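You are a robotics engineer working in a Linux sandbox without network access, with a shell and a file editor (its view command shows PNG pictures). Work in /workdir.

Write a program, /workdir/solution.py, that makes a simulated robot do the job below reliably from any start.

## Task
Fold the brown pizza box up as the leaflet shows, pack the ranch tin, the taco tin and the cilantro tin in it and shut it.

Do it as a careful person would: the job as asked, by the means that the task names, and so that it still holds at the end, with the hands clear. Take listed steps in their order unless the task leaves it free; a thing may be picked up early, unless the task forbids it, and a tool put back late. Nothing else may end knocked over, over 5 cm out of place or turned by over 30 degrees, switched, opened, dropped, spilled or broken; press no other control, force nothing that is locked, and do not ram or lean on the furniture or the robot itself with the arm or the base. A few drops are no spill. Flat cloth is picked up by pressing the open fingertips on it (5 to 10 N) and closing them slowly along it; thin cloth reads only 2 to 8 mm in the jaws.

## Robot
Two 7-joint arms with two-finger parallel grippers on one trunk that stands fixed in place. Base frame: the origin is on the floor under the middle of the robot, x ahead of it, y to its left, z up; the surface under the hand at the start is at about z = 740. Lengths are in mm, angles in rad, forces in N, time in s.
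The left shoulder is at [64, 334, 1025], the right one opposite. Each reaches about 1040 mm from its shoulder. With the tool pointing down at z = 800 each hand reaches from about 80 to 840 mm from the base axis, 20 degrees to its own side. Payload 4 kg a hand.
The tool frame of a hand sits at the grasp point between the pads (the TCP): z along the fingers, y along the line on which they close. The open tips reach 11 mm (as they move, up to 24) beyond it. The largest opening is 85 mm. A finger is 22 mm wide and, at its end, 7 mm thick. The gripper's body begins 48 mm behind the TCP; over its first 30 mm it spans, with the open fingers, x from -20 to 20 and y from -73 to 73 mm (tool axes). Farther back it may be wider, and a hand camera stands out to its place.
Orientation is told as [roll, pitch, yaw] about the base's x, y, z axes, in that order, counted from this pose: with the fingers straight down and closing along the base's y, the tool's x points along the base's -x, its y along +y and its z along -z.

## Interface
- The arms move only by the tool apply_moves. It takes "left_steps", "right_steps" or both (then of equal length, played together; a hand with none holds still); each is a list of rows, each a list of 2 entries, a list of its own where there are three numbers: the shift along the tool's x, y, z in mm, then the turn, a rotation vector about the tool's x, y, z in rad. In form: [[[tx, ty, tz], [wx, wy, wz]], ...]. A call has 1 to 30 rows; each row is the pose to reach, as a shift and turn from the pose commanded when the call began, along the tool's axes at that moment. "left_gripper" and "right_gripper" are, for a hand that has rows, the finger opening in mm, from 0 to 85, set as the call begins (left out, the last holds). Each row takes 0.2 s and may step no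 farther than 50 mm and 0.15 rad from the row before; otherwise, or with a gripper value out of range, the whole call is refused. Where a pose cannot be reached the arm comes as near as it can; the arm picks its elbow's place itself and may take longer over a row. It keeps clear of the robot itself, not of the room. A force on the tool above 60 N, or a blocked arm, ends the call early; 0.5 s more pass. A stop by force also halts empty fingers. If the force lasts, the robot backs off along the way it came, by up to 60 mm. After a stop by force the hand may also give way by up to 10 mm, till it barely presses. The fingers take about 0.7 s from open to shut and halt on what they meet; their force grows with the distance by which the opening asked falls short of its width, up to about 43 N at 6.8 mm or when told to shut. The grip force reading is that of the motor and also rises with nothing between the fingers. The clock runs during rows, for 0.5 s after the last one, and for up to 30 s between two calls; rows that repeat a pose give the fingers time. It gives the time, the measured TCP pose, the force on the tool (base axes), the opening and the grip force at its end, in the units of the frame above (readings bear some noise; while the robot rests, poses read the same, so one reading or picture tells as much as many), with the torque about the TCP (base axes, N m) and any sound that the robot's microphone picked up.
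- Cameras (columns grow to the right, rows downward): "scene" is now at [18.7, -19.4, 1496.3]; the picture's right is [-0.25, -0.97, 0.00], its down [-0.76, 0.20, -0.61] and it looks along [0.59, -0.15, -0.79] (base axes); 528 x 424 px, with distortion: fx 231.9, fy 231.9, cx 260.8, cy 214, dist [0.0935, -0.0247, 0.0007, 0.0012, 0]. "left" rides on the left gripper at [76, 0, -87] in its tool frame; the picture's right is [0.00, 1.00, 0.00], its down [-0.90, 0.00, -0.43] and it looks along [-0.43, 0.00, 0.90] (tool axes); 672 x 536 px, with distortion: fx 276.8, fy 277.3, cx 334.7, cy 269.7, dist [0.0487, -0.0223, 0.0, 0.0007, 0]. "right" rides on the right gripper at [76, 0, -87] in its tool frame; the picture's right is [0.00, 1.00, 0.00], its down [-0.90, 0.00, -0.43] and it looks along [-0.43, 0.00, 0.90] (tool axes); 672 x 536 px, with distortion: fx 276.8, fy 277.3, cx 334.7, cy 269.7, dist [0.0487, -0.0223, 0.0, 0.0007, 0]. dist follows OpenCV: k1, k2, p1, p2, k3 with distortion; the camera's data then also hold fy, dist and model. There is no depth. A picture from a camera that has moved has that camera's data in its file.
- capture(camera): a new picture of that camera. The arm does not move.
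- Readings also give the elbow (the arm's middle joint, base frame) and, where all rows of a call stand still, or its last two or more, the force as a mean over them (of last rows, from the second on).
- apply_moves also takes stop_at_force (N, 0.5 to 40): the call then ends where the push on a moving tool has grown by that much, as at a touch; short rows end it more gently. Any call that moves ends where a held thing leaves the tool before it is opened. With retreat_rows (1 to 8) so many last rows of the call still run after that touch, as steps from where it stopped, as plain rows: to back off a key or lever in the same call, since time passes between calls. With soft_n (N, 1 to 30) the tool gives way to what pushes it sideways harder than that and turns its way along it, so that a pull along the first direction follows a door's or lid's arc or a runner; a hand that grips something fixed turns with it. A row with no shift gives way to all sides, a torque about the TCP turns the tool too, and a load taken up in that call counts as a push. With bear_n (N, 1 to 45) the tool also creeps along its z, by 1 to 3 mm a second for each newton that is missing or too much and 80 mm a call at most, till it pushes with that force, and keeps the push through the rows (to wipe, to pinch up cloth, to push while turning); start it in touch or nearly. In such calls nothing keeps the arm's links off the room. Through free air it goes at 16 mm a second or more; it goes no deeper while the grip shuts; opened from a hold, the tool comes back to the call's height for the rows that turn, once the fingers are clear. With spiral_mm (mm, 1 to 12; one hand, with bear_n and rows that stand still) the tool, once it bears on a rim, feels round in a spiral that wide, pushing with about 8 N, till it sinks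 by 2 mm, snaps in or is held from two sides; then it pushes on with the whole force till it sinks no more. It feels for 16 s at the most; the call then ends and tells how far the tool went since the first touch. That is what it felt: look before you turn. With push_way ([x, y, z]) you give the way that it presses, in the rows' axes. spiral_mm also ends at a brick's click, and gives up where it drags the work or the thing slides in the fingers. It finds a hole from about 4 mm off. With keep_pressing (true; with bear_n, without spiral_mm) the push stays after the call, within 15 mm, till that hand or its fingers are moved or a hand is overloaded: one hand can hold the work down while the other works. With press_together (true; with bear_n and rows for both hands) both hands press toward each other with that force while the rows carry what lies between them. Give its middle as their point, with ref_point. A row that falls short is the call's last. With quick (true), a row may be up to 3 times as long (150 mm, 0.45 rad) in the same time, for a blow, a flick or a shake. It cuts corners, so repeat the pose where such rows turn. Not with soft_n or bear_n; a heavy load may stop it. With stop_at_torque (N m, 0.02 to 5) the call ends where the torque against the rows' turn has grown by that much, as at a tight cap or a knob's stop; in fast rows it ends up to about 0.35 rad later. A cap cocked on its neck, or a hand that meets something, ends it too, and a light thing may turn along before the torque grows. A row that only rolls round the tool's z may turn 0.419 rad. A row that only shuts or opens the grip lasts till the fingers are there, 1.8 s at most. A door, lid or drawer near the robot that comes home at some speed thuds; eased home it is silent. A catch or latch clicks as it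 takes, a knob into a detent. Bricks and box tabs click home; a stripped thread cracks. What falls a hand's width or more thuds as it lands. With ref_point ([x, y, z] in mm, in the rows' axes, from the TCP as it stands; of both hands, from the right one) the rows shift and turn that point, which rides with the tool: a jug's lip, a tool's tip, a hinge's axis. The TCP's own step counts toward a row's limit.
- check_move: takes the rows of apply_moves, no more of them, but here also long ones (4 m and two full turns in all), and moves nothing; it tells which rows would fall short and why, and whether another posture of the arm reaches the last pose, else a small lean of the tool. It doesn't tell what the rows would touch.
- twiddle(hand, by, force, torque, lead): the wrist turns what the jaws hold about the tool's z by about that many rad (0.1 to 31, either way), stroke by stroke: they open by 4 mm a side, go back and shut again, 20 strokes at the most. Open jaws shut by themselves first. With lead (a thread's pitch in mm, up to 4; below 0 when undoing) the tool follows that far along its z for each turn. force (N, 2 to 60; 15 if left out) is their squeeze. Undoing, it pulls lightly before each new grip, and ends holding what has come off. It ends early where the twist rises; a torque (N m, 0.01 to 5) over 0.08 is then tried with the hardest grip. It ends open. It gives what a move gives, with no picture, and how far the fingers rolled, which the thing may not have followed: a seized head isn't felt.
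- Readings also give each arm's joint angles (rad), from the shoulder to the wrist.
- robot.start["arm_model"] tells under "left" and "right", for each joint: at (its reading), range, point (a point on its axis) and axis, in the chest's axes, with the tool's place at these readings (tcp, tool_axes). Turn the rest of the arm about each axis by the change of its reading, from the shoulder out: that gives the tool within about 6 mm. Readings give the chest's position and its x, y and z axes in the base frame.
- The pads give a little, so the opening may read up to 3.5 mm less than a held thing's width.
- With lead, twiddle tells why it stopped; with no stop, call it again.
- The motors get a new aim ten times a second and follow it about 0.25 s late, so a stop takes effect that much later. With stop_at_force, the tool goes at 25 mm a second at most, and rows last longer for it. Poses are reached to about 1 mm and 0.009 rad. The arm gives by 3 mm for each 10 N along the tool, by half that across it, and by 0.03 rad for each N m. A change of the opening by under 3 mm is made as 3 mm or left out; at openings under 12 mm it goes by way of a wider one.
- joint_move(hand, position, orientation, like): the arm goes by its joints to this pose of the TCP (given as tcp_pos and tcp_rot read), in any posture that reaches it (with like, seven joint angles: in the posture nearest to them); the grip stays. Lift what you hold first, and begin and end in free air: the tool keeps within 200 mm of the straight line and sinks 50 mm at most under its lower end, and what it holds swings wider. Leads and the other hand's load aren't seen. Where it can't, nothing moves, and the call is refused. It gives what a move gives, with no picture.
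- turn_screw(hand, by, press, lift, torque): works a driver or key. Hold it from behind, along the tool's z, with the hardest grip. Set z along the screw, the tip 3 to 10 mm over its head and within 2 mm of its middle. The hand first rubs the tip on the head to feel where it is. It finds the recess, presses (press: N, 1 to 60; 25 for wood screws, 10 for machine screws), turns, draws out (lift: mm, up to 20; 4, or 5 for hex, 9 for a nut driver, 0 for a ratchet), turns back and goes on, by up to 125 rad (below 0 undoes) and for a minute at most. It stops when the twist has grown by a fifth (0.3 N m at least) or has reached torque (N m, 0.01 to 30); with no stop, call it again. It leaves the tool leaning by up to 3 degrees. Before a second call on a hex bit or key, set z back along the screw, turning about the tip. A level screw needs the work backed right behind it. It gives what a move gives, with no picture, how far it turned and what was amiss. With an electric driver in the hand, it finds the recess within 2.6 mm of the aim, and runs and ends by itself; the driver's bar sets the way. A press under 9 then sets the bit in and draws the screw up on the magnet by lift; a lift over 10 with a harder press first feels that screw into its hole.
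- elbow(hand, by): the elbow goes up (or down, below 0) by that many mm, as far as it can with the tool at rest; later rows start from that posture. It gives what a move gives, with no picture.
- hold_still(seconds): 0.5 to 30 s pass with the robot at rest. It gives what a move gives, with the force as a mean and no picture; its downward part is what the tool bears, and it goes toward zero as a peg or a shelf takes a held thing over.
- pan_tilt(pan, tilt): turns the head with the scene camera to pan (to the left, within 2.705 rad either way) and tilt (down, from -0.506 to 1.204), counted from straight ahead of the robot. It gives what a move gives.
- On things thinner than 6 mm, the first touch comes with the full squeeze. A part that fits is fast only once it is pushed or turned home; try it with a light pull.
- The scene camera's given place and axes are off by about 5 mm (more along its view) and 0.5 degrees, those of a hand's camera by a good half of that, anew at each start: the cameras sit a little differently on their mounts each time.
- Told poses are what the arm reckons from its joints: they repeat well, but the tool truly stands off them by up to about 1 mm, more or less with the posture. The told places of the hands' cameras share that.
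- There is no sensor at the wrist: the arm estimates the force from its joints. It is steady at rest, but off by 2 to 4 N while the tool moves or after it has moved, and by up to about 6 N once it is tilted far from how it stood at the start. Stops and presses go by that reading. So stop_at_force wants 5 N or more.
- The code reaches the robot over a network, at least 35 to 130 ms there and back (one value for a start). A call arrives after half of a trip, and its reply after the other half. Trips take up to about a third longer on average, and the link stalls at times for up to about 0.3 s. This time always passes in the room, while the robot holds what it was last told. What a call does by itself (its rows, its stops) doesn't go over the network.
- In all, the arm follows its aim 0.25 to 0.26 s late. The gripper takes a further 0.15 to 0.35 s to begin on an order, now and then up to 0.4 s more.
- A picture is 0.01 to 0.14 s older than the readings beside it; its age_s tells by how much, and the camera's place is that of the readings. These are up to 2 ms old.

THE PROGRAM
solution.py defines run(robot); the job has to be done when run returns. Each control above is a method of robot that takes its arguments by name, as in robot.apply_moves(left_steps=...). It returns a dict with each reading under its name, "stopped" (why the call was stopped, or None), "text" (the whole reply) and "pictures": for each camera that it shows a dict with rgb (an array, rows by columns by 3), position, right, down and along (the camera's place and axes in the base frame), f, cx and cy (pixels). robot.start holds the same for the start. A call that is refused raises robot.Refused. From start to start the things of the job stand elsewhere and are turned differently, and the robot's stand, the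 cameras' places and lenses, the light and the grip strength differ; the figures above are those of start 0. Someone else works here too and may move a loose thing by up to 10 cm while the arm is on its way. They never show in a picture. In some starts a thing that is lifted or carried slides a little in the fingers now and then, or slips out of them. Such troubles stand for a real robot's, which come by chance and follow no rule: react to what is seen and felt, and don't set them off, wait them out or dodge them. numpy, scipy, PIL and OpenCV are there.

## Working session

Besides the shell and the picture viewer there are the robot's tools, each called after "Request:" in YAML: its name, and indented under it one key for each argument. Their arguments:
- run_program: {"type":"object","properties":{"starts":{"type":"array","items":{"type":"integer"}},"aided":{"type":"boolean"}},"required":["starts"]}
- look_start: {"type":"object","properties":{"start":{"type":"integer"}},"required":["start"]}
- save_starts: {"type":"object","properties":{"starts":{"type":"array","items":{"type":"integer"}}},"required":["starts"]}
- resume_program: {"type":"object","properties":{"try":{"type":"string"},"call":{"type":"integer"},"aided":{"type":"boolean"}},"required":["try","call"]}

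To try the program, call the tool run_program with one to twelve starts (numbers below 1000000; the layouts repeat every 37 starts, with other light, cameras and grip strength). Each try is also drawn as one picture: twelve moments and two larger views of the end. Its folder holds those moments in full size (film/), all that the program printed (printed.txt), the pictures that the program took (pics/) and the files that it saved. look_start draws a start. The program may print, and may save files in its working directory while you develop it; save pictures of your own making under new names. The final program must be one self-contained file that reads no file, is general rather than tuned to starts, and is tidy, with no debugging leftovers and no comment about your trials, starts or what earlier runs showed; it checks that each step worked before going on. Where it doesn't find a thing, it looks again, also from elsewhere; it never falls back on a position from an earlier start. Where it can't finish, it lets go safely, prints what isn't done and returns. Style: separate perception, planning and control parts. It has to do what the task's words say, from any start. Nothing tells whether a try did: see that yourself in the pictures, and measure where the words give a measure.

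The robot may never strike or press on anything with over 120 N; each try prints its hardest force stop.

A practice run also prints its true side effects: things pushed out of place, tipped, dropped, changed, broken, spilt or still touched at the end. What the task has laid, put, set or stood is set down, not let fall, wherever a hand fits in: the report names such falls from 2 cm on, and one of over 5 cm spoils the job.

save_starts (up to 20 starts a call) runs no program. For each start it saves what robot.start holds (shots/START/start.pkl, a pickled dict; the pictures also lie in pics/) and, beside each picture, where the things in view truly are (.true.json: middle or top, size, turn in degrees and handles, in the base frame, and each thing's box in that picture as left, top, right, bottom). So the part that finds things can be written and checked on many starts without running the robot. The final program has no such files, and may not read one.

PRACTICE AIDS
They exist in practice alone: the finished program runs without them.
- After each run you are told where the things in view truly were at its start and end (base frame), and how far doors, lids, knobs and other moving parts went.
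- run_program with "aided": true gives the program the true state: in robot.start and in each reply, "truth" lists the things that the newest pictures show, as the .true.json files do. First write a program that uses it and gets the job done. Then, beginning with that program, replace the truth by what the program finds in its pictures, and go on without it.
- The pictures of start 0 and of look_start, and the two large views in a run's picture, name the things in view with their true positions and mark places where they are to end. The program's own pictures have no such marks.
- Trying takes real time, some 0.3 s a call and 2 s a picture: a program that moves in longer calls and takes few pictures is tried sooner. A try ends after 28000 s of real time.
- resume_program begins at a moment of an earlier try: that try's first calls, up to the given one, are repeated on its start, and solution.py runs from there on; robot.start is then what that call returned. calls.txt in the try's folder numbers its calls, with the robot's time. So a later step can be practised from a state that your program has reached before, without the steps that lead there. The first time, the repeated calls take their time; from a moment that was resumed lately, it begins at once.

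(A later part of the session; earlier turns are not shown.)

```bash
cd /workdir && ls && cat mk L2 && wc -l dev/*.py && ls runs | tail -20
```

```text
L
L2
__pycache__
dev
mk
pics
runs
shots
solution.py
start0
v
#!/bin/bash
cd /workdir; cat dev/lib0.py dev/lib1.py dev/kin.py dev/lib2.py dev/lib3.py > solution.py; cat >> solution.py; python3 -m py_compile solution.py; date
#!/bin/bash
./L | sed 's/(array(\[ *-\?0., *-\?0., *1.\]), 0)//; s/[LR]be=9[0-9] *//g; s/array//; s/ \+/ /g'; date; tail -1 $(ls -d runs/* | tail -1)/calls.txt
   34 dev/geo.py
   23 dev/kin.py
   50 dev/lib0.py
   37 dev/lib1.py
   59 dev/lib2.py
  234 dev/lib3.py
   21 dev/t1.py
   17 dev/t2.py
   19 dev/t3.py
   15 dev/t4.py
   11 dev/top.py
   19 dev/vis.py
  539 total
020_start24
021_start24
022_start24
023_start24
024_start24
025_start24
026_start24
027_start24
028_start24
029_start24
030_start24
031_start24
032_start24
033_start24
034_start24
035_start24
036_start24
037_start24
038_start24
039_start24
```

```bash
cd /workdir && cat dev/lib0.py dev/lib1.py dev/kin.py dev/lib2.py
```

```text
import numpy as np, cv2, pickle
from scipy.spatial.transform import Rotation as Rot
R_DOWN = np.diag([-1.0, 1.0, -1.0])
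def rpy2R(r): return Rot.from_euler('xyz', r).as_matrix() @ R_DOWN
def R2rpy(R): return Rot.from_matrix(R @ R_DOWN).as_euler('xyz')
def rot(axis, a):
    axis=np.asarray(axis,float); return Rot.from_rotvec(axis/np.linalg.norm(axis)*a).as_matrix()
D=np.pi/180
class Arms:
    def __init__(s, robot):
        s.r=robot; s.last=robot.start; s.cmd={}
        for h in ('left','right'): s.sync(h)
        s.K={h:Kin(robot.start if 'arm_model' in robot.start else MODEL,h) for h in ('left','right')}
    def meas(s,h): return np.array(s.last[h+'_tcp_pos'],float), rpy2R(s.last[h+'_tcp_rot'])
    def sync(s,h): s.cmd[h]=s.meas(h)
    def force(s,h): return np.array(s.last[h+'_ft_force'])
    def interp(s,h,targets,step=40,astep=0.12):
        p0,R0=s.cmd[h]; out=[]
        for p,R in targets:
            p=np.asarray(p,float)
            w=Rot.from_matrix(R0.T@R).as_rotvec()
            n=max(1,int(np.ceil(max(np.linalg.norm(p-p0)/step,np.linalg.norm(w)/astep)-1e-6)))
            for i in range(1,n+1): out.append((p0+(p-p0)*i/n,R0@Rot.from_rotvec(w*i/n).as_matrix()))
            p0,R0=p,R
        return out
    def rows(s,h,poses):
        p0,R0=s.cmd[h]
        return [[(R0.T@(p-p0)).tolist(),Rot.from_matrix(R0.T@R).as_rotvec().tolist()] for p,R in poses]
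    def play(s,paths,grip=None,**kw):
        n=max(len(v) for v in paths.values())
        paths={h:v+[v[-1]]*(n-len(v)) for h,v in paths.items()}
        for i in range(0,n,30):
            a=dict(kw)
            for h,v in paths.items():
                a[h+'_steps']=s.rows(h,v[i:i+30])
                if grip and h in grip and i==0: a[h+'_gripper']=grip[h]
            s.last=s.r.apply_moves(**a)
            if s.last['stopped'] or 'bear_n' in kw or 'soft_n' in kw:
                for h in paths: s.sync(h)
                if s.last['stopped']:
                    (print('STOP',s.last['stopped'][:150]) if 'as was asked' not in s.last['stopped'] else 0); return s.last
            else:
                for h,v in paths.items(): s.cmd[h]=v[i:i+30][-1]
        return s.last
    def go(s,h,*targets,grip=None,step=40,astep=0.12,**kw):
        return s.play({h:s.interp(h,targets,step,astep)},None if grip is None else {h:grip},**kw)
    def show(s,h,tag=''):
        p,R=s.meas(h)
        print(tag,h,'t',s.last['time_s'],'p',p.round(1),'err',(p-s.cmd[h][0]).round(1),'F',s.force(h),'gap',s.last[h+'_finger_gap'],'q',np.round(s.last[h+'_joint angles'],2))
MODEL={'arm_model': {'left': {'at': [0.84142, 0.36512, 0.04433, 1.38474, -0.01431, 1.39399, 2.34694], 'range': [[-3.05433, 3.05433], [-2.19911, 2.19911], [-3.05433, 3.05433], [0.03491, 2.53073], [-3.05433, 3.05433], [-2.04204, 2.04204], [-3.05433, 3.05433]], 'point': [[60.0, 330.0, -128.4], [64.0, 333.6, 0.0], [118.8, 281.8, 196.5], [164.3, 221.4, 392.9], [303.0, 70.2, 355.8], [375.8, -4.5, 337.0], [375.6, -4.2, 169.5]], 'axis': [[0.0, 0.0, -1.0], [0.7456, 0.6664, 0.0], [0.2379, -0.2662, 0.9341], [0.7173, 0.6966, 0.0158], [0.6876, -0.704, -0.1777], [0.7156, 0.6985, 0.0017], [0.0, 0.0025, -1.0]], 'slides': [False, False, False, False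, False, False, False], 'tcp': [375.6, -3.8, 27.5], 'tool_axes': [[-1.0, 0.0028, 0.0], [0.0028, 1.0, 0.0025], [0.0, 0.0025, -1.0]]}, 'right': {'at': [-1.75877, -0.50754, -1.14686, 1.97065, -0.466, 1.41407, -2.39878], 'range': [[-3.05433, 3.05433], [-2.19911, 2.19911], [-3.05433, 3.05433], [0.03491, 2.53073], [-3.05433, 3.05433], [-2.04204, 2.04204], [-3.05433, 3.05433]], 'point': [[60.0, -330.0, -128.4], [54.7, -329.0, 0.0], [67.6, -227.4, 183.9], [90.2, -122.4, 364.9], [245.4, -257.2, 329.5], [322.6, -327.8, 313.0], [322.8, -327.6, 145.6]], 'axis': [[0.0, 0.0, 1.0], [0.9824, -0.1869, 0.0], [-0.0909, -0.4775, -0.8739], [0.553, 0.7057, -0.443], [-0.7275, 0.6681, 0.156], [0.6765, 0.7365, 0.0009], [-0.0006, -0.0007, 1.0]], 'slides': [False, False, False, False, False, False, False], 'tcp': [322.9, -327.5, 3.5], 'tool_axes': [[-1.0, 0.0002, -0.0006], [0.0002, 1.0, 0.0007], [0.0006, 0.0007, -1.0]]}}, 'chest position': [-0.1, 0.2, 1024.8]}
KEYS=['left side','right side','left front ear','right front ear','left back ear','right back ear','front wall','wall top','inner wall','back wall','lid','left lid wing','right lid wing','lid flap']
SH=['Ls','Rs','Lfe','Rfe','Lbe','Rbe','fw','top','in','bw','lid','Lw','Rw','flap']
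def tru(r):
    t=r.get('truth') or []
    if isinstance(t,dict): t=t['things']
    return {x['name'].replace('brown pizza box','').strip():x for x in t}
def state(r):
    t=tru(r); b=t.get('')
    return (f"box {b['centre'][0]:.0f},{b['centre'][1]:.0f},{b['centre'][2]:.0f} y{b['yaw']:.0f} t{b['tilt']} " if b else '')+' '.join(f"{s}={t[k]['now']:.0f}" for k,s in zip(KEYS,SH) if k in t and abs(t[k]['now'])>0.6)
class Frame:
    def __init__(s,x,y,yaw,z=740.): s.o=np.array([x,y,z],float); s.R=rot([0,0,1],yaw); s.yaw=yaw
    def tip(s,p,R=R_DOWN,reach=24.,off=(0,0)):
        Rw=s.R@R
        return s.o+s.R@np.array(p,float)-Rw@np.array([off[0],off[1],reach]),Rw
    def loc(s,p): return s.R.T@(np.array(p)-s.o)
def ori(yaw=0,rx=0,ry=0): return rot([1,0,0],rx*D)@rot([0,1,0],ry*D)@rot([0,0,1],yaw*D)@R_DOWN
np.set_printoptions(suppress=True)
def log(A,h,B,tag='',reach=24.):
    p,R=A.meas(h)
    print(f"{tag} {h[0]} t={A.last['time_s']} tip",B.loc(p+R[:,2]*reach).round(1),'F',(B.R.T@A.force(h)).round(1),'g',A.last[h+'_finger_gap'],state(A.last), A.last.get('sound',''))
import builtins
_LOG=open('log.txt','w')
def print(*a,**k): builtins.print(*a,file=_LOG,flush=True)
POSES={'0': [545.2479, -118.9836, 0.4969], '1': [616.9289, -48.1376, -0.1507], '2': [632.0236, 13.9527, 0.0428], '3': [610.9322, -45.1337, -0.4359], '4': [602.495, -27.8604, -0.2936], '5': [653.2977, -82.4352, 0.0039], '6': [507.3603, 13.0991, -0.2595], '7': [628.2948, -58.7632, -0.251], '8': [417.0144, -13.8239, 0.3988], '9': [454.8909, 29.3203, 0.4013], '10': [648.7962, -64.3003, 0.2721], '11': [576.5643, 15.8366, 0.1287], '12': [658.043, -64.6829, 0.1295], '13': [582.6558, -157.8798, 0.3967], '14': [574.2442, -42.5317, -0.4617], '15': [604.256, -15.0187, 0.1658], '16': [627.7315, -27.67, 0.4203], '17': [616.6254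, -34.7856, -0.1315], '18': [532.1639, -86.4995, -0.0172], '19': [649.6055, 46.4504, 0.4006], '20': [602.9756, -50.2245, 0.0914], '21': [568.076, 33.1638, 0.5915], '22': [635.1797, 2.9211, 0.1209], '23': [461.7388, 31.2958, -0.2228], '24': [517.0144, 31.5915, -0.0377], '25': [502.4844, -14.1615, 0.3231], '26': [566.9898, -22.8612, -0.1375], '27': [568.9448, -5.6574, 0.047], '28': [552.83, -44.7203, -0.0642], '29': [653.3535, -34.1371, -0.1351], '30': [537.6004, -70.2496, 0.5528], '31': [509.5637, 8.1143, 0.0352], '32': [640.1975, -77.384, -0.054], '33': [547.6, -44.5729, -0.0264], '34': [618.4123, 6.208, 0.1597], '35': [564.2623, -59.1906, -0.3556], '36': [653.1543, 14.9439, 0.0136]}
def true_frame(r):
    b=tru(r)['']
    for p in POSES.values():
        if abs(p[0]-b['centre'][0])<1.1 and abs(p[1]-b['centre'][1])<1.1 and abs(p[2]/D-b['yaw'])<1: return Frame(*p)
    return Frame(b['centre'][0],b['centre'][1],b['yaw']*D)
def jmove(A,h,pose,like):
    A.last=A.r.joint_move(hand=h,position=list(map(float,pose[0])),orientation=R2rpy(pose[1]).tolist(),like=like); A.sync(h)
def press(A,h,B,p,R,reach,n,grip=None):
    p=np.array(p,float)
    A.go(h,B.tip(p+[0,0,8],R,reach),grip=grip)
    A.go(h,B.tip(p+[0,0,-6],R,reach),stop_at_force=8,step=3)
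    way=(A.cmd[h][1].T@[0,0,-1.]).tolist()
    A.go(h,*[A.cmd[h]]*5,bear_n=n,keep_pressing=True,push_way=way); log(A,h,B,'press',reach)
class Kin:
    def __init__(s,start,h):
        m=start['arm_model'][h]; s.at=np.array(m['at']); s.ax=np.array(m['axis']); s.ax/=np.linalg.norm(s.ax,axis=1)[:,None]
        o=np.array(start['chest position']); s.pt=np.array(m['point'])+o; s.tcp=np.array(m['tcp'])+o
        u,_,v=np.linalg.svd(np.array(m['tool_axes']).T); s.R=u@v; s.rng=np.array(m['range'])
    def fk(s,q):
        R=np.eye(3); t=np.zeros(3); pts=[];axs=[]
        for a,p,d in zip(s.ax,s.pt,np.asarray(q)-s.at):
            pts.append(R@p+t); axs.append(R@a); Q=Rot.from_rotvec(a*d).as_matrix()
            t=t+R@(p-Q@p); R=R@Q
        return R@s.tcp+t,R@s.R,np.array(pts),np.array(axs)
    def ik(s,pose,q3=-0.3):
        p,R=pose; free=[0,1,3,4,5,6]
        q=np.array([0.4,0.7,q3,1.3,0,1.1,0.])
        _,R0,_,ax=s.fk(q); q[6]=Rot.from_matrix(R@R0.T).as_rotvec()@ax[6]
        for i in range(60):
            p0,R0,pt,ax=s.fk(q)
            e=np.r_[(p-p0)/300,Rot.from_matrix(R@R0.T).as_rotvec()]
            if np.linalg.norm(e)<1e-4: break
            J=np.vstack([np.cross(ax,p0-pt).T/300,ax.T])[:,free]
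            dq=J.T@np.linalg.solve(J@J.T+1e-3*np.eye(6),e); q[free]+=dq*min(1,0.4/np.abs(dq).max())
        q[6]=(q[6]+np.pi)%(2*np.pi)-np.pi
        return q,np.linalg.norm(e)
PIV={'left side':(-91.4,0),'right side':(91.4,0),'front wall':(0,-86.6),'back wall':(0,86.6)}
def refit(A,B=None):
    t=tru(A.last); b=t['']
    a=[(0,0),(0,1.8)]; w=[b['centre'][:2],t['inside']['top'][:2] if 'inside' in t else b['centre'][:2]]
    for k,v in PIV.items():
        if k in t: a.append(v); w.append(t[k]['pivot'][:2])
    a=np.array(a,float); w=np.array(w,float); a0=a-a.mean(0); w0=w-w.mean(0)
    y=np.arctan2((a0[:,0]*w0[:,1]-a0[:,1]*w0[:,0]).sum(),(a0*w0).sum()) if len(a)>3 else b['yaw']*D
    o=w.mean(0)-rot([0,0,1],y)[:2,:2]@a.mean(0)
    return Frame(o[0],o[1],y)

def reach_of(g): return 11+np.sqrt(57.5**2-(g/2-5.6)**2)-44.1
CORNER=(11,0)
def tipof(A,h,B,reach=24,off=CORNER):
    p,R=A.meas(h); return B.loc(p+R@[off[0],off[1],reach])
def lg(A,h,B,tag,reach=24,off=CORNER):
    print(f"{tag} {h[0]} t={A.last['time_s']} tip",tipof(A,h,B,reach,off).round(1),'F',(B.R.T@A.force(h)).round(1),'g',A.last[h+'_finger_gap'],state(A.last),' '.join(l for l in A.last['text'].split('\n') if 'sound' in l or 'heard' in l or 'click' in l or 'short' in l)[:200])
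def see(A,cam):
    A.last=dict(A.last,truth=A.r.capture(camera=cam)['truth']); print('  see',cam,state(A.last))
def posture(A,h,pose,q3=-0.3):
    q,e=A.K[h].ik(pose,q3); jmove(A,h,pose,q.tolist()); A.show(h)
def hold(A,h,B,p,R,n,grip=50,off=CORNER,high=75):
    p=np.array([p[0],p[1],3.]); reach=reach_of(grip)
    A.go(h,B.tip(p+[0,0,high],R,reach,off),B.tip(p+[0,0,1.0],R,reach,off),grip=grip,step=30)
    way=(A.cmd[h][1].T@[0,0,-1.]).tolist()
    A.go(h,*[A.cmd[h]]*6,bear_n=n,keep_pressing=True,push_way=way); lg(A,h,B,'hold',reach,off)
def unhold(A,h,up=80):
    A.sync(h); p,R=A.cmd[h]
    A.go(h,(p+[0,0,12],R),(p+[0,0,up],R))
def lift_edge(A,h,B,hinge,d,L,R,half,N,th1=46,off=CORNER,back=20):
    d=np.array([d[0],d[1],0.]); H=np.array([hinge[0],hinge[1],0.]); up=np.array([0,0,1.])
    T=lambda p:B.tip(p,R,24,off)
    s=H-d*(L+half+6)
    A.go(h,T(s+up*75),T(s+up*3),grip=0,step=30)
    A.go(h,T(s-up*4),stop_at_force=5,step=2); lg(A,h,B,'touch',24,off)
    z=tipof(A,h,B,24,off)[2]
    A.go(h,T(H-d*(L+half-N*0.5)+up*(z+0.2)),step=3); lg(A,h,B,'edge',24,off)
    dw=B.R@d
    for i in range(4):
        f=-A.force(h)@dw
        if f>N-2: break
        p,Rc=A.cmd[h]; A.go(h,(p+dw*np.clip((N-f)*0.9,0,9),Rc),step=3); lg(A,h,B,' load',24,off)
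    p,Rc=A.cmd[h]; a0=np.arcsin(np.clip((tipof(A,h,B,24,off)[2]-z)/L,0,0.5))
    arc=lambda a:(p+dw*L*(np.cos(a0)-np.cos(a))+up*L*(np.sin(a)-np.sin(a0))+(dw*np.cos(a)-up*np.sin(a))*np.interp(a,[a0,15*D,46*D],[0,2,2]),Rc)
    A.go(h,*[arc(a) for a in np.linspace(a0,th1*D,9)[1:]]); lg(A,h,B,' lifted',24,off)
    A.go(h,arc(th1*D*0.75),arc(th1*D*0.5),T(s+up*L*np.sin(th1*D*0.5)),T(s+up*(z+2))); lg(A,h,B,' let go',24,off)
def side_path(th):
    a=th*D
    if th<=90: return -49.6*np.cos(a)-1.5*np.sin(a), 1.5+49.6*np.sin(a)-15
    r=np.interp(th,[90,135],[35,38])
    return -r*np.cos(a)-1.5*np.sin(a),1.5+r*np.sin(a)-1.5*np.cos(a)
def fold_side(A,B,sx,y,y2,R,half):
    lift_edge(A,'right',B,(sx*91.4,y),(-sx,0),49.6,R,half,17)
    B=refit(A)
    P=lambda t,pre:B.tip([sx*(91.4-side_path(t)[0]+half-pre),y2,max(2,side_path(t)[1])],R,24,CORNER)
    A.go('right',P(18,-5),P(18,0),P(18,4),*[P(t,4) for t in (25,35,45,55,65,78,90,102,114,126)],P(134,2),P(138,2)); lg(A,'right',B,'over')
    A.go('right',*[P(t,0) for t in (120,100,80,60)],B.tip([sx*135,y2,85],R,24,CORNER)); lg(A,'right',B,'off')
    return B
RL=ori(270,-15); RR=ori(90,15)
```

```bash
cd /workdir && cat dev/lib3.py
```

```text
DETAIL=0; SEEN={}
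UP=np.array([0,0,1.])
def comp(A,h,pose):
    K=A.K[h]; q,_=K.ik(pose); p,R,pt,ax=K.fk(q); J=np.cross(ax,p-pt).T
    return J/np.array([880,500,750,1500,290,290,290])@J.T/1e3
def T(A,h,B,p,R,F=None,off=CORNER,gap=0):
    pose=B.tip(p,R,reach_of(gap),off)
    if F is None: return pose
    return pose[0]-comp(A,h,pose)@B.R@np.array(F,float),pose[1]
def both(A,B,tag):
    s=tag
    for h in ('left','right'):
        p,R=A.meas(h)
        if np.abs(SEEN.get(h,0)-np.r_[p,A.force(h)/2]).max()<1.5: continue
        SEEN[h]=np.r_[p,A.force(h)/2]; s+=f" | {h[0]} {B.loc(p+R@[11,0,reach_of(A.last[h+'_finger_gap'])]).round(1)} F{(B.R.T@A.force(h)).round(0)} g{A.last[h+'_finger_gap']:.0f}"
    import json
    with open('raw.txt','a') as f:
        for h in ('left','right'): f.write(json.dumps([tag,h,A.last[h+'_joint angles'],(A.meas(h)[0]-A.cmd[h][0]).tolist(),A.force(h).tolist(),A.last[h+'_wrist_torque']])+'\n')
    ex=' '.join(l for l in A.last['text'].split('\n') if any(w in l for w in('sound','heard','click','short')))[:200]
    st=state(A.last).split(' '); new=[x for x in st if x not in SEEN.get('st',[])]; SEEN['st']=st
    print(s,'|',*new,'t',A.last['time_s'],ex)

def ang(A,k): return tru(A.last).get(k,{'now':-1})['now']
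class Hold:
    def __init__(s,A,B,h,p,N=45,high=75):
        s.A,s.B,s.h=A,B,h; s.R=RL if h=='left' else RR; s.p=np.array([p[0],p[1],2.5]); s.fix=np.zeros(3)
        t=lambda dz:T(A,h,B,s.p+UP*dz,s.R)
        s.N=min(N,31/np.linalg.norm(comp(A,h,t(0))[:,2]))
        A.go(h,t(high),t(15),t(4),t(0),*[s.pose(scale=k) for k in (.33,.66,1)],grip=0)
        s.fix[:2]=np.clip(-1.1*(B.R.T@A.force(h))[:2],-7,7); s.lean((0,0)); both(A,B,'hold'); assert not A.last['stopped']
    def lean(s,F):
        s.A.go(s.h,s.pose((F[0],F[1],0))); s.at=s.A.meas(s.h)[0]
    def drift(s): return (s.B.R.T@(s.A.meas(s.h)[0]-s.at))*[1,1,0]
    def pose(s,F=(0,0,0),scale=1): return T(s.A,s.h,s.B,s.p,s.R,np.array(F)+(UP*s.N+s.fix)*scale)
    def off(s,up=85):
        s.p=s.p+s.drift(); t=lambda dz:T(s.A,s.h,s.B,s.p+UP*dz,s.R)
        s.A.go(s.h,s.pose(scale=.5),t(0),t(10),t(up))
def lift(A,B,h,hinge,d,L,R,half,N,off=CORNER,top=42,step=6):
    d=np.array([d[0],d[1],0.]); P=np.array([hinge[0],hinge[1],0.])
    t=lambda p,F=None:T(A,h,B,p,R,F,off)
    s=P-d*(L+half+7); e=P-d*(L+half)
    A.go(h,t(s+UP*75),t(s+UP*15),t(s+UP*3),t(s,UP*3),t(e-d*1,UP*3-d*2),grip=0); both(A,B,' down')
    dw=B.R@d; p0,Rw=A.cmd[h]
    c=comp(A,h,(p0,Rw))@(dw*N); c-=dw*(c@dw)
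    rows=[(p0+c*k,Rw) for k in (.3,.6,.9,1,1)]
    for a in np.arange(step,top+.1,step):
        a*=D; rows.append((p0+c+dw*L*(1-np.cos(a))+UP*(L*np.sin(a)+min(3,a*30)),Rw))
    A.play({h:rows+rows[-1:]*2},bear_n=N,push_way=(Rw.T@dw).tolist()); both(A,B,' lifted')
    if not SEEN.get('txt'): SEEN['txt']=1; print([l for l in A.last['text'].split('\n') if not l.startswith(('left_','right_','chest','truth','head'))][:6])
    p,_=A.meas(h); A.cmd[h]=(p-comp(A,h,(p,Rw))@A.force(h),Rw)
    A.go(h,(p-dw*L*.1-UP*L*.1,Rw),t(s-d*3+UP*L*.45),t(s-d*4+UP*10),step=12); print(' err',(A.meas(h)[0]-A.cmd[h][0]).round(1),end=''); A.cmd[h]=(A.meas(h)[0],Rw); both(A,B,' let go')
def sweeper(A,B,h,hinge,d,L,R,half,off=CORNER):
    d=np.array([d[0],d[1],0.]); P=np.array([hinge[0],hinge[1],0.])
    def sweep(a,n):
        th=a; a=a*D; tan=d*np.sin(a)+UP*np.cos(a); rad=-d*np.cos(a)+UP*np.sin(a)
        if th<=90:
            p=P+rad*L-tan*1.5+UP*(1.5-14)-d*half; p[2]=max(p[2],1.5); F=-d*n*(1+np.cos(a))-UP*n*np.cos(a)*.3
        else:
            r=np.interp(th,[90,135,175],[L-14,L-11,L-8]); p=P+rad*r-tan*1.5+UP*1.5-d*half; F=-tan*n
        return T(A,h,B,p,R,F,off)
    return sweep
ANGS=(23,29,36,44,53,64,77,90,102,114,126,138,150,162)
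def over(A,B,h,sw,end,dwell=0):
    A.go(h,sw(14,-2),sw(16,0),sw(17,2.5),sw(18,5),*[sw(a,5) for a in ANGS if a<end-4],sw(end,5),sw(end,5)); both(A,B,' over')
    if dwell: A.last=A.r.hold_still(seconds=dwell)
    A.go(h,*[sw(a,0) for a in (155,135,115,98,80,62) if a<end-10]); p,R=A.cmd[h]; A.go(h,(p+UP*65,R)); both(A,B,' back')
def fold(A,B,H,h,key,hinge,d,L,R,half,N,end,dwell,off=CORNER):
    H.lean(np.array(d)*9)
    for i in range(2):
        lift(A,B,h,np.array(hinge)+H.drift()[:2],d,L,R,half,N+3*i,off)
        if ang(A,key)>10: break
    else: raise Exception(key)
    print('drift',H.drift().round(1))
    over(A,B,h,sweeper(A,B,h,np.array(hinge)+H.drift()[:2],d,L,R,half,off),end,dwell)
def ear(A,B,h,sx,sy,last=80):
    R=RL if h=='left' else RR
    t=lambda x,y,z=22:T(A,h,B,[sx*x,sy*y,z],R,off=(0,0))
    y0=122 if sy<0 else 117
    A.go(h,t(128,y0,85),t(128,y0),t(95,y0),t(70,108),t(57,86),t(60,62),t(72,48),*[t(last,45)]*10,step=18); both(A,B,f'ear {sx} {sy}')
    A.go(h,t(70,50),t(58,66),t(56,88),t(62,108),t(66,118),t(66,118,85),step=25); both(A,B,' off')
def nudge(A,B,sx):
    t=lambda x,z:T(A,'right',B,[sx*x,-30,z],RR)
    A.go('right',t(135,95),t(135,32),t(110,32),t(96,32),t(96,32),t(115,32),t(125,40),t(125,95),step=25); both(A,B,'nudge')
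def both2(A,B,tag,h='right',off=(0,0)):
    p,R=A.meas(h); g=A.last[h+'_finger_gap']; r=reach_of(g)
    t=tru(A.last)
    s=' '.join(f"{sh}={t[k]['now']:.0f}" for k,sh in zip(KEYS,SH) if k in t and abs(t[k]['now'])>0.6)
    b=t.get(''); 
    ex=' '.join(l for l in A.last['text'].split('\n') if any(w in l for w in('sound','heard','click','short')))[:200]
    print(tag,B.loc(p+R@[off[0],off[1],r]).round(1),'F',(B.R.T@A.force(h)).round(0),f'g{g:.0f}/{A.last[h+"_grasp_force"]:.0f}',s,(B.loc(b['centre']).round(0),b['tilt']) if b else '',ex)
def rel(A,h,shifts,**kw):
    Rw=A.cmd[h][1]
    A.last=A.r.apply_moves(**{h+'_steps':[[(Rw.T@np.array(s,float)).tolist(),[0,0,0]] for s in shifts]},**kw)
    if A.last['stopped']: print('STOP',A.last['stopped'][:150])
def lift(A,B,h,hinge,d,L,R,half,N,off=CORNER,hs=((2,4,6,8,11,14,18,22,26,30,34,34),),Lr=None):
    d=np.array([d[0],d[1],0.]); P=np.array([hinge[0],hinge[1],0.]); Lr=Lr or L
    t=lambda p,F=None:T(A,h,B,p,R,F,off)
    s=P-d*(L+half+7); e=P-d*(L+half)
    A.go(h,t(s+UP*75),t(s+UP*15),t(s+UP*3),t(s,UP*3),t(e-d*1,UP*3-d*2),t(e,UP*3-d*6),grip=0); both2(A,B,' down',h,off)
    dw=B.R@d; p0,Rw=A.cmd[h]
    c=comp(A,h,(p0,Rw))@(dw*(N-6)); c-=dw*(c@dw); way=(Rw.T@dw).tolist()
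    rel(A,h,[c*k for k in (.3,.6,.8,.9,1,1,1)],bear_n=N,push_way=way); both2(A,B,' loaded',h,off)
    z0=0; arc=lambda z:UP*z+dw*(Lr-np.sqrt(Lr*Lr-max(0,z-3)**2))
    for zs in hs:
        rel(A,h,[arc(z)-arc(z0) for z in zs],bear_n=N,push_way=way); z0=zs[-1]; both2(A,B,' lifted',h,off)
    p,_=A.meas(h); A.cmd[h]=(p-comp(A,h,(p,Rw))@A.force(h),Rw)
    A.go(h,(p-dw*5-UP*4,Rw),t(s-d*3+UP*z0*.6),t(s-d*4+UP*10),step=12); print(' err',(A.meas(h)[0]-A.cmd[h][0]).round(1),end=''); A.cmd[h]=(A.meas(h)[0],Rw); both2(A,B,' let go',h,off)
def front_up(A,B):
    lift(A,B,'right',(0,-86.6),(0,1),104.1,ori(180,0),5,16,off=(0,0),hs=((2,4,6,8,11,14,17,20,23,26,29,29),),Lr=70)
    b=20*D; R=ori(180,20); n=np.array([0,np.cos(b),np.sin(b)]); ax=np.array([0,np.sin(b),-np.cos(b)])
    def sw(a,push):
        a*=D; e=np.array([0,-86.6-103*np.cos(a),103*np.sin(a)])
        u=min(14,(e[2]-5*n[2]-3.5)/np.cos(b))
        return T(A,'right',B,e-n*(5-push)+ax*u,R,off=(0,0))
    A.go('right',sw(6,-12),sw(6,-3),sw(8,1),sw(11,4),*[sw(a,4) for a in (15,20,25,31,37,44)]); both2(A,B,'44')
    A.go('right',*[sw(a,3) for a in (53,64,77,88)]); both2(A,B,'88')
def side(A,B,H,sx,end=150,Nend=25,dwell=8):
    h='right'; d=(-sx,0); hinge=np.array((sx*91.4,-20.)); H.lean(np.array(d)*9)
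    lift(A,B,h,hinge+H.drift()[:2],d,49.6,RR,5,17,hs=((2,4,6,8,11,14,17,20,23,26,29,32,32),))
    sw=sweeper(A,B,h,hinge+H.drift()[:2],d,49.6,RR,5)
    A.go(h,sw(14,-2),sw(16,0),sw(17,2.5),sw(18,5),*[sw(a,5) for a in ANGS if a<130],sw(134,6),sw(140,Nend*.5),sw(145,Nend*.75),sw(end,Nend),sw(end,Nend)); both2(A,B,' over',h,CORNER)
    A.last=A.r.hold_still(seconds=dwell); both2(A,B,' dwelt',h,CORNER)
    A.go(h,sw(143,Nend*.4),*[sw(a,0) for a in (135,115,98,80,66)]); p,R=A.cmd[h]; A.go(h,(p+UP*65,R)); both2(A,B,' back',h,CORNER)
def side(A,B,H,sx,goal=151):
    h='right'; d=(-sx,0); hinge=np.array((sx*91.4,-20.)); H.lean(np.array(d)*9)
    lift(A,B,h,hinge+H.drift()[:2],d,49.6,RR,5,17,hs=((2,4,6,8,11,14,17,20,23,26,29,32,32),))
    hg=hinge+H.drift()[:2]; sw=sweeper(A,B,h,hg,d,49.6,RR,5)
    A.go(h,sw(14,-2),sw(16,0),sw(17,2.5),sw(18,5),*[sw(a,5) for a in ANGS if a<130],sw(134,6),sw(140,12),sw(144,18),sw(144,18)); both2(A,B,' over',h,CORNER)
    aim=144
    for i in range(5):
        p=tipof(A,h,B); est=177.5-np.arctan2(p[2]-1.5,sx*(hg[0]-p[0])+5)/D
        aim+=np.clip(0.8*(goal-est),-6,4)
        A.go(h,*[sw(aim,18)]*4); both2(A,B,f' est {est:.0f} aim {aim:.0f}',h,CORNER)
    A.go(h,sw(141,6),*[sw(a,0) for a in (135,115,98,80,66)]); p,R=A.cmd[h]; A.go(h,(p+UP*65,R)); both2(A,B,' back',h,CORNER)
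def ear(A,B,h,sx,sy,last=80):
    R=RL if h=='left' else RR
    t=lambda x,y,z=22:T(A,h,B,[sx*x,sy*y,z],R,off=(0,0))
    y0=122 if sy<0 else 117
    A.go(h,t(145,92,85),t(145,92),t(135,108),t(118,y0),t(95,y0),t(70,108),t(57,86),t(60,62),t(72,48),*[t(last,45)]*10,step=20); both(A,B,f'ear {sx} {sy}')
    A.go(h,t(70,50),t(58,66),t(56,88),t(62,108),t(66,118),t(66,118,85),step=25); both(A,B,' off')
def nudge(A,B,sx):
    t=lambda x,z:T(A,'right',B,[sx*x,-30,z],RR)
    A.go('right',t(135,95),t(135,32),t(110,32),t(97,32),t(97,32),t(115,32),t(125,40),t(125,95),step=25); both(A,B,'nudge')
def roll(A,B,verbose=True):
    h='right'; R=ori(180,0)
    def t(yp,z,g,F=None): return T(A,h,B,[0,yp-g/2,z],R,F,off=(0,0),gap=g)
    def step(tag,*ps,grip=None):
        A.go(h,*ps,grip=grip,step=15); both2(A,B,tag)
    step('back',t(-103,88,0),t(-112,88,0))
    step('open',*[A.cmd[h]]*5,grip=44)
    step('over',t(-86,90,44),t(-72,85,44),t(-60,76,44),t(-51,66,44),t(-46,55,44),t(-45,45,44),t(-46,36,44),t(-48,29,44))
    step('g34',*[t(-56,23,34)]*4,grip=34)
    step('g24',*[t(-65,18,24)]*4,grip=24)
    step('g15',*[t(-74,14,15)]*4,grip=15)
    step('g0',*[t(-83.2,14,0)]*6,grip=4)
    A.last=A.r.hold_still(seconds=2); both2(A,B,'held')
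    step('open',*[A.cmd[h]]*5,grip=30)
    step('up',t(-68,90,30))
def roll(A,B,verbose=True):
    h='right'; R=ori(180,0)
    def t(yp,z,g,F=None): return T(A,h,B,[0,yp-g/2,z],R,F,off=(0,0),gap=g)
    def step(tag,*ps,grip=None):
        A.go(h,*ps,grip=grip,step=15)
        if A.last['stopped']: A.go(h,*ps[-2:],grip=grip,step=15)
        both2(A,B,tag)
    step('back',t(-103,88,0),t(-112,88,0))
    step('open',*[A.cmd[h]]*5,grip=44)
    step('over',t(-86,90,44),t(-72,85,44),t(-60,76,44),t(-51,66,44),t(-46,55,44),t(-45,45,44),t(-46,36,44),t(-48,29,44))
    step('g34',*[t(-56,20,34)]*4,grip=34)
    step('g27',t(-62,14,27),t(-62,8,27),t(-62,5,27),t(-62,5,27),grip=27)
    step('g0',*[t(-69,6,20)]*6,grip=0)
    for i in range(2): step('again',*[t(-69,6,20)]*6,grip=0)
    if A.last[h+'_finger_gap']>13:
        step('up3',*[t(-69,9,20)]*6)
    if A.last[h+'_finger_gap']>13:
        step('up6',*[t(-69,12,20)]*6)
    if A.last[h+'_finger_gap']>13:
        step('push',*[t(-69,9,20,(0,12,0))]*8)
    if A.last[h+'_finger_gap']>13:
        step('pull',*[t(-69,9,20,(0,-12,0))]*8)
    step('centre',*[t(-76,9,14)]*4)
    step('open',*[A.cmd[h]]*5,grip=30)
    step('up',t(-68,90,30))
HS=((2,4,6,8,11,14,17,20,23,26,26),)
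def tab(A,B,H,key,hinge,d,L,R,half,end,dwell,off=CORNER,N=16):
    H.lean(np.array(d)*7)
    for i in range(2):
        lift(A,B,'left',np.array(hinge)+H.drift()[:2],d,L,R,half,N+3*i,off,hs=HS)
        if ang(A,key)>8: break
    else: raise Exception(key)
    over(A,B,'left',sweeper(A,B,'left',np.array(hinge)+H.drift()[:2],d,L,R,half,off),end,dwell)
def lidpose(A,B,th,R=RL,push=2,x=0,r=138):
    lam=min(th/2,15) if th<=105 else th-90; be=(th-lam)*D; a=th*D
    u=np.array([0,np.cos(a),np.sin(a)]); n=np.array([0,-np.sin(a),np.cos(a)]); hg=np.array([x,86.6+49*np.cos(be),1.5+49*np.sin(be)])
    zt=R[:,2]; fn=-R[:,0]*np.sign(R[1,0])
    if n@zt<0:
        e=hg+u*164-n*1.5; o=min(22,(e[2]-11*fn[2]-4)/-zt[2]); p=e-fn*(11-push)+zt*o
    else:
        c=hg+u*r-n*1.5; p=c-n*(11*abs(n@fn)-push)
    return T(A,'left',B,p,R,off=(0,0))
class WallHold(Hold):
    def __init__(s,A,B,N=20):
        s.A,s.B,s.h=A,B,'right'; s.R=RR; s.p=np.array([0,-100.6,48.]); s.fix=np.zeros(3); s.N=N
        t=lambda dz:T(A,s.h,B,s.p+UP*dz,s.R)
        A.go(s.h,t(50),t(15),t(4),t(0),*[s.pose(scale=k) for k in (.33,.66,1)],grip=0); s.lean((0,0)); both(A,B,'hold')
def lid_up(A,B):
    h='left'; R=ori(270,2); d=np.array([0,-1.,0]); N=8
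    t=lambda p,F=None:T(A,h,B,p,R,F,(0,0)); e=np.array([0,311.,0]); s=e-d*7
    A.go(h,t(s+UP*75),t(s+UP*15),t(s+UP*3),t(s,UP*2),t(e-d*1,UP*2-d*2),t(e,UP*2-d*5),grip=0); both2(A,B,' down',h)
    dw=B.R@d; p0,Rw=A.cmd[h]; way=(Rw.T@dw).tolist()
    rel(A,h,[np.zeros(3)]*4,bear_n=N,push_way=way); both2(A,B,' loaded',h)
    arc=lambda z:UP*z+dw*(170-np.sqrt(170**2-max(0,z-3)**2))
    rel(A,h,[arc(z) for z in (3,6,10,15,20,27,34,41,48,55,62,69,76,82,88,94,100,105,110,110)],bear_n=N,push_way=way); both2(A,B,' lifted',h)
    p,_=A.meas(h); A.cmd[h]=(p-comp(A,h,(p,Rw))@A.force(h),Rw); c=tipof(A,h,B,24,(0,0))
    A.go(h,T(A,h,B,c+[0,-12,0],ori(270,-4),off=(0,0)),T(A,h,B,c+[0,-24,3],ori(270,-10),off=(0,0)),step=6); both2(A,B,' under',h)
def lidpose(A,B,th,R=RL,push=2,x=0,r=125,lam0=33):
    lam=min(th,lam0) if th<=90+lam0 else th-90; be=(th-lam)*D; a=th*D
    u=np.array([0,np.cos(a),np.sin(a)]); n=np.array([0,-np.sin(a),np.cos(a)]); hg=np.array([x,86.6+49*np.cos(be),1.5+49*np.sin(be)])
    zt=R[:,2]; fn=-R[:,0]*np.sign(R[1,0])
    if n@zt<0:
        e=hg+u*164-n*1.5; o=min(164-r,(e[2]-11*fn[2]-4)/-zt[2]); p=e-fn*(11-push)+zt*o
    else:
        c=hg+u*r-n*1.5; p=c-n*(11*abs(n@fn)-push)
    return T(A,'left',B,p,R,off=(0,0))
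def lid_up(A,B):
    h='left'; R=ori(270,2); d=np.array([0,-1.,0]); N=8
    t=lambda p,F=None:T(A,h,B,p,R,F,(0,0)); e=np.array([0,311.,0]); s=e-d*7
    A.go(h,t(s+UP*75),t(s+UP*15),t(s+UP*3),t(s,UP*2),t(e-d*1,UP*2-d*2),t(e,UP*2-d*5),grip=0); both2(A,B,' down',h)
    dw=B.R@d; p0,Rw=A.cmd[h]; way=(Rw.T@dw).tolist()
    rel(A,h,[np.zeros(3)]*4,bear_n=N,push_way=way); both2(A,B,' loaded',h)
    arc=lambda z:UP*z+dw*(160-np.sqrt(160**2-max(0,z-3)**2))
    rel(A,h,[arc(z) for z in (3,6,10,15,20,27,34,41,48,55,62,69,76,82,88,94,100,105,110,114,118,120,120)],bear_n=N,push_way=way); both2(A,B,' lifted',h)
    p,_=A.meas(h); A.cmd[h]=(p-comp(A,h,(p,Rw))@A.force(h),Rw); c=tipof(A,h,B,24,(0,0))
    A.go(h,t(c+[0,10,-8]),t(c+[0,35,-35]),t([0,325,50]),lidpose(A,B,12,push=-22),step=15); both2(A,B,' let go',h)
```

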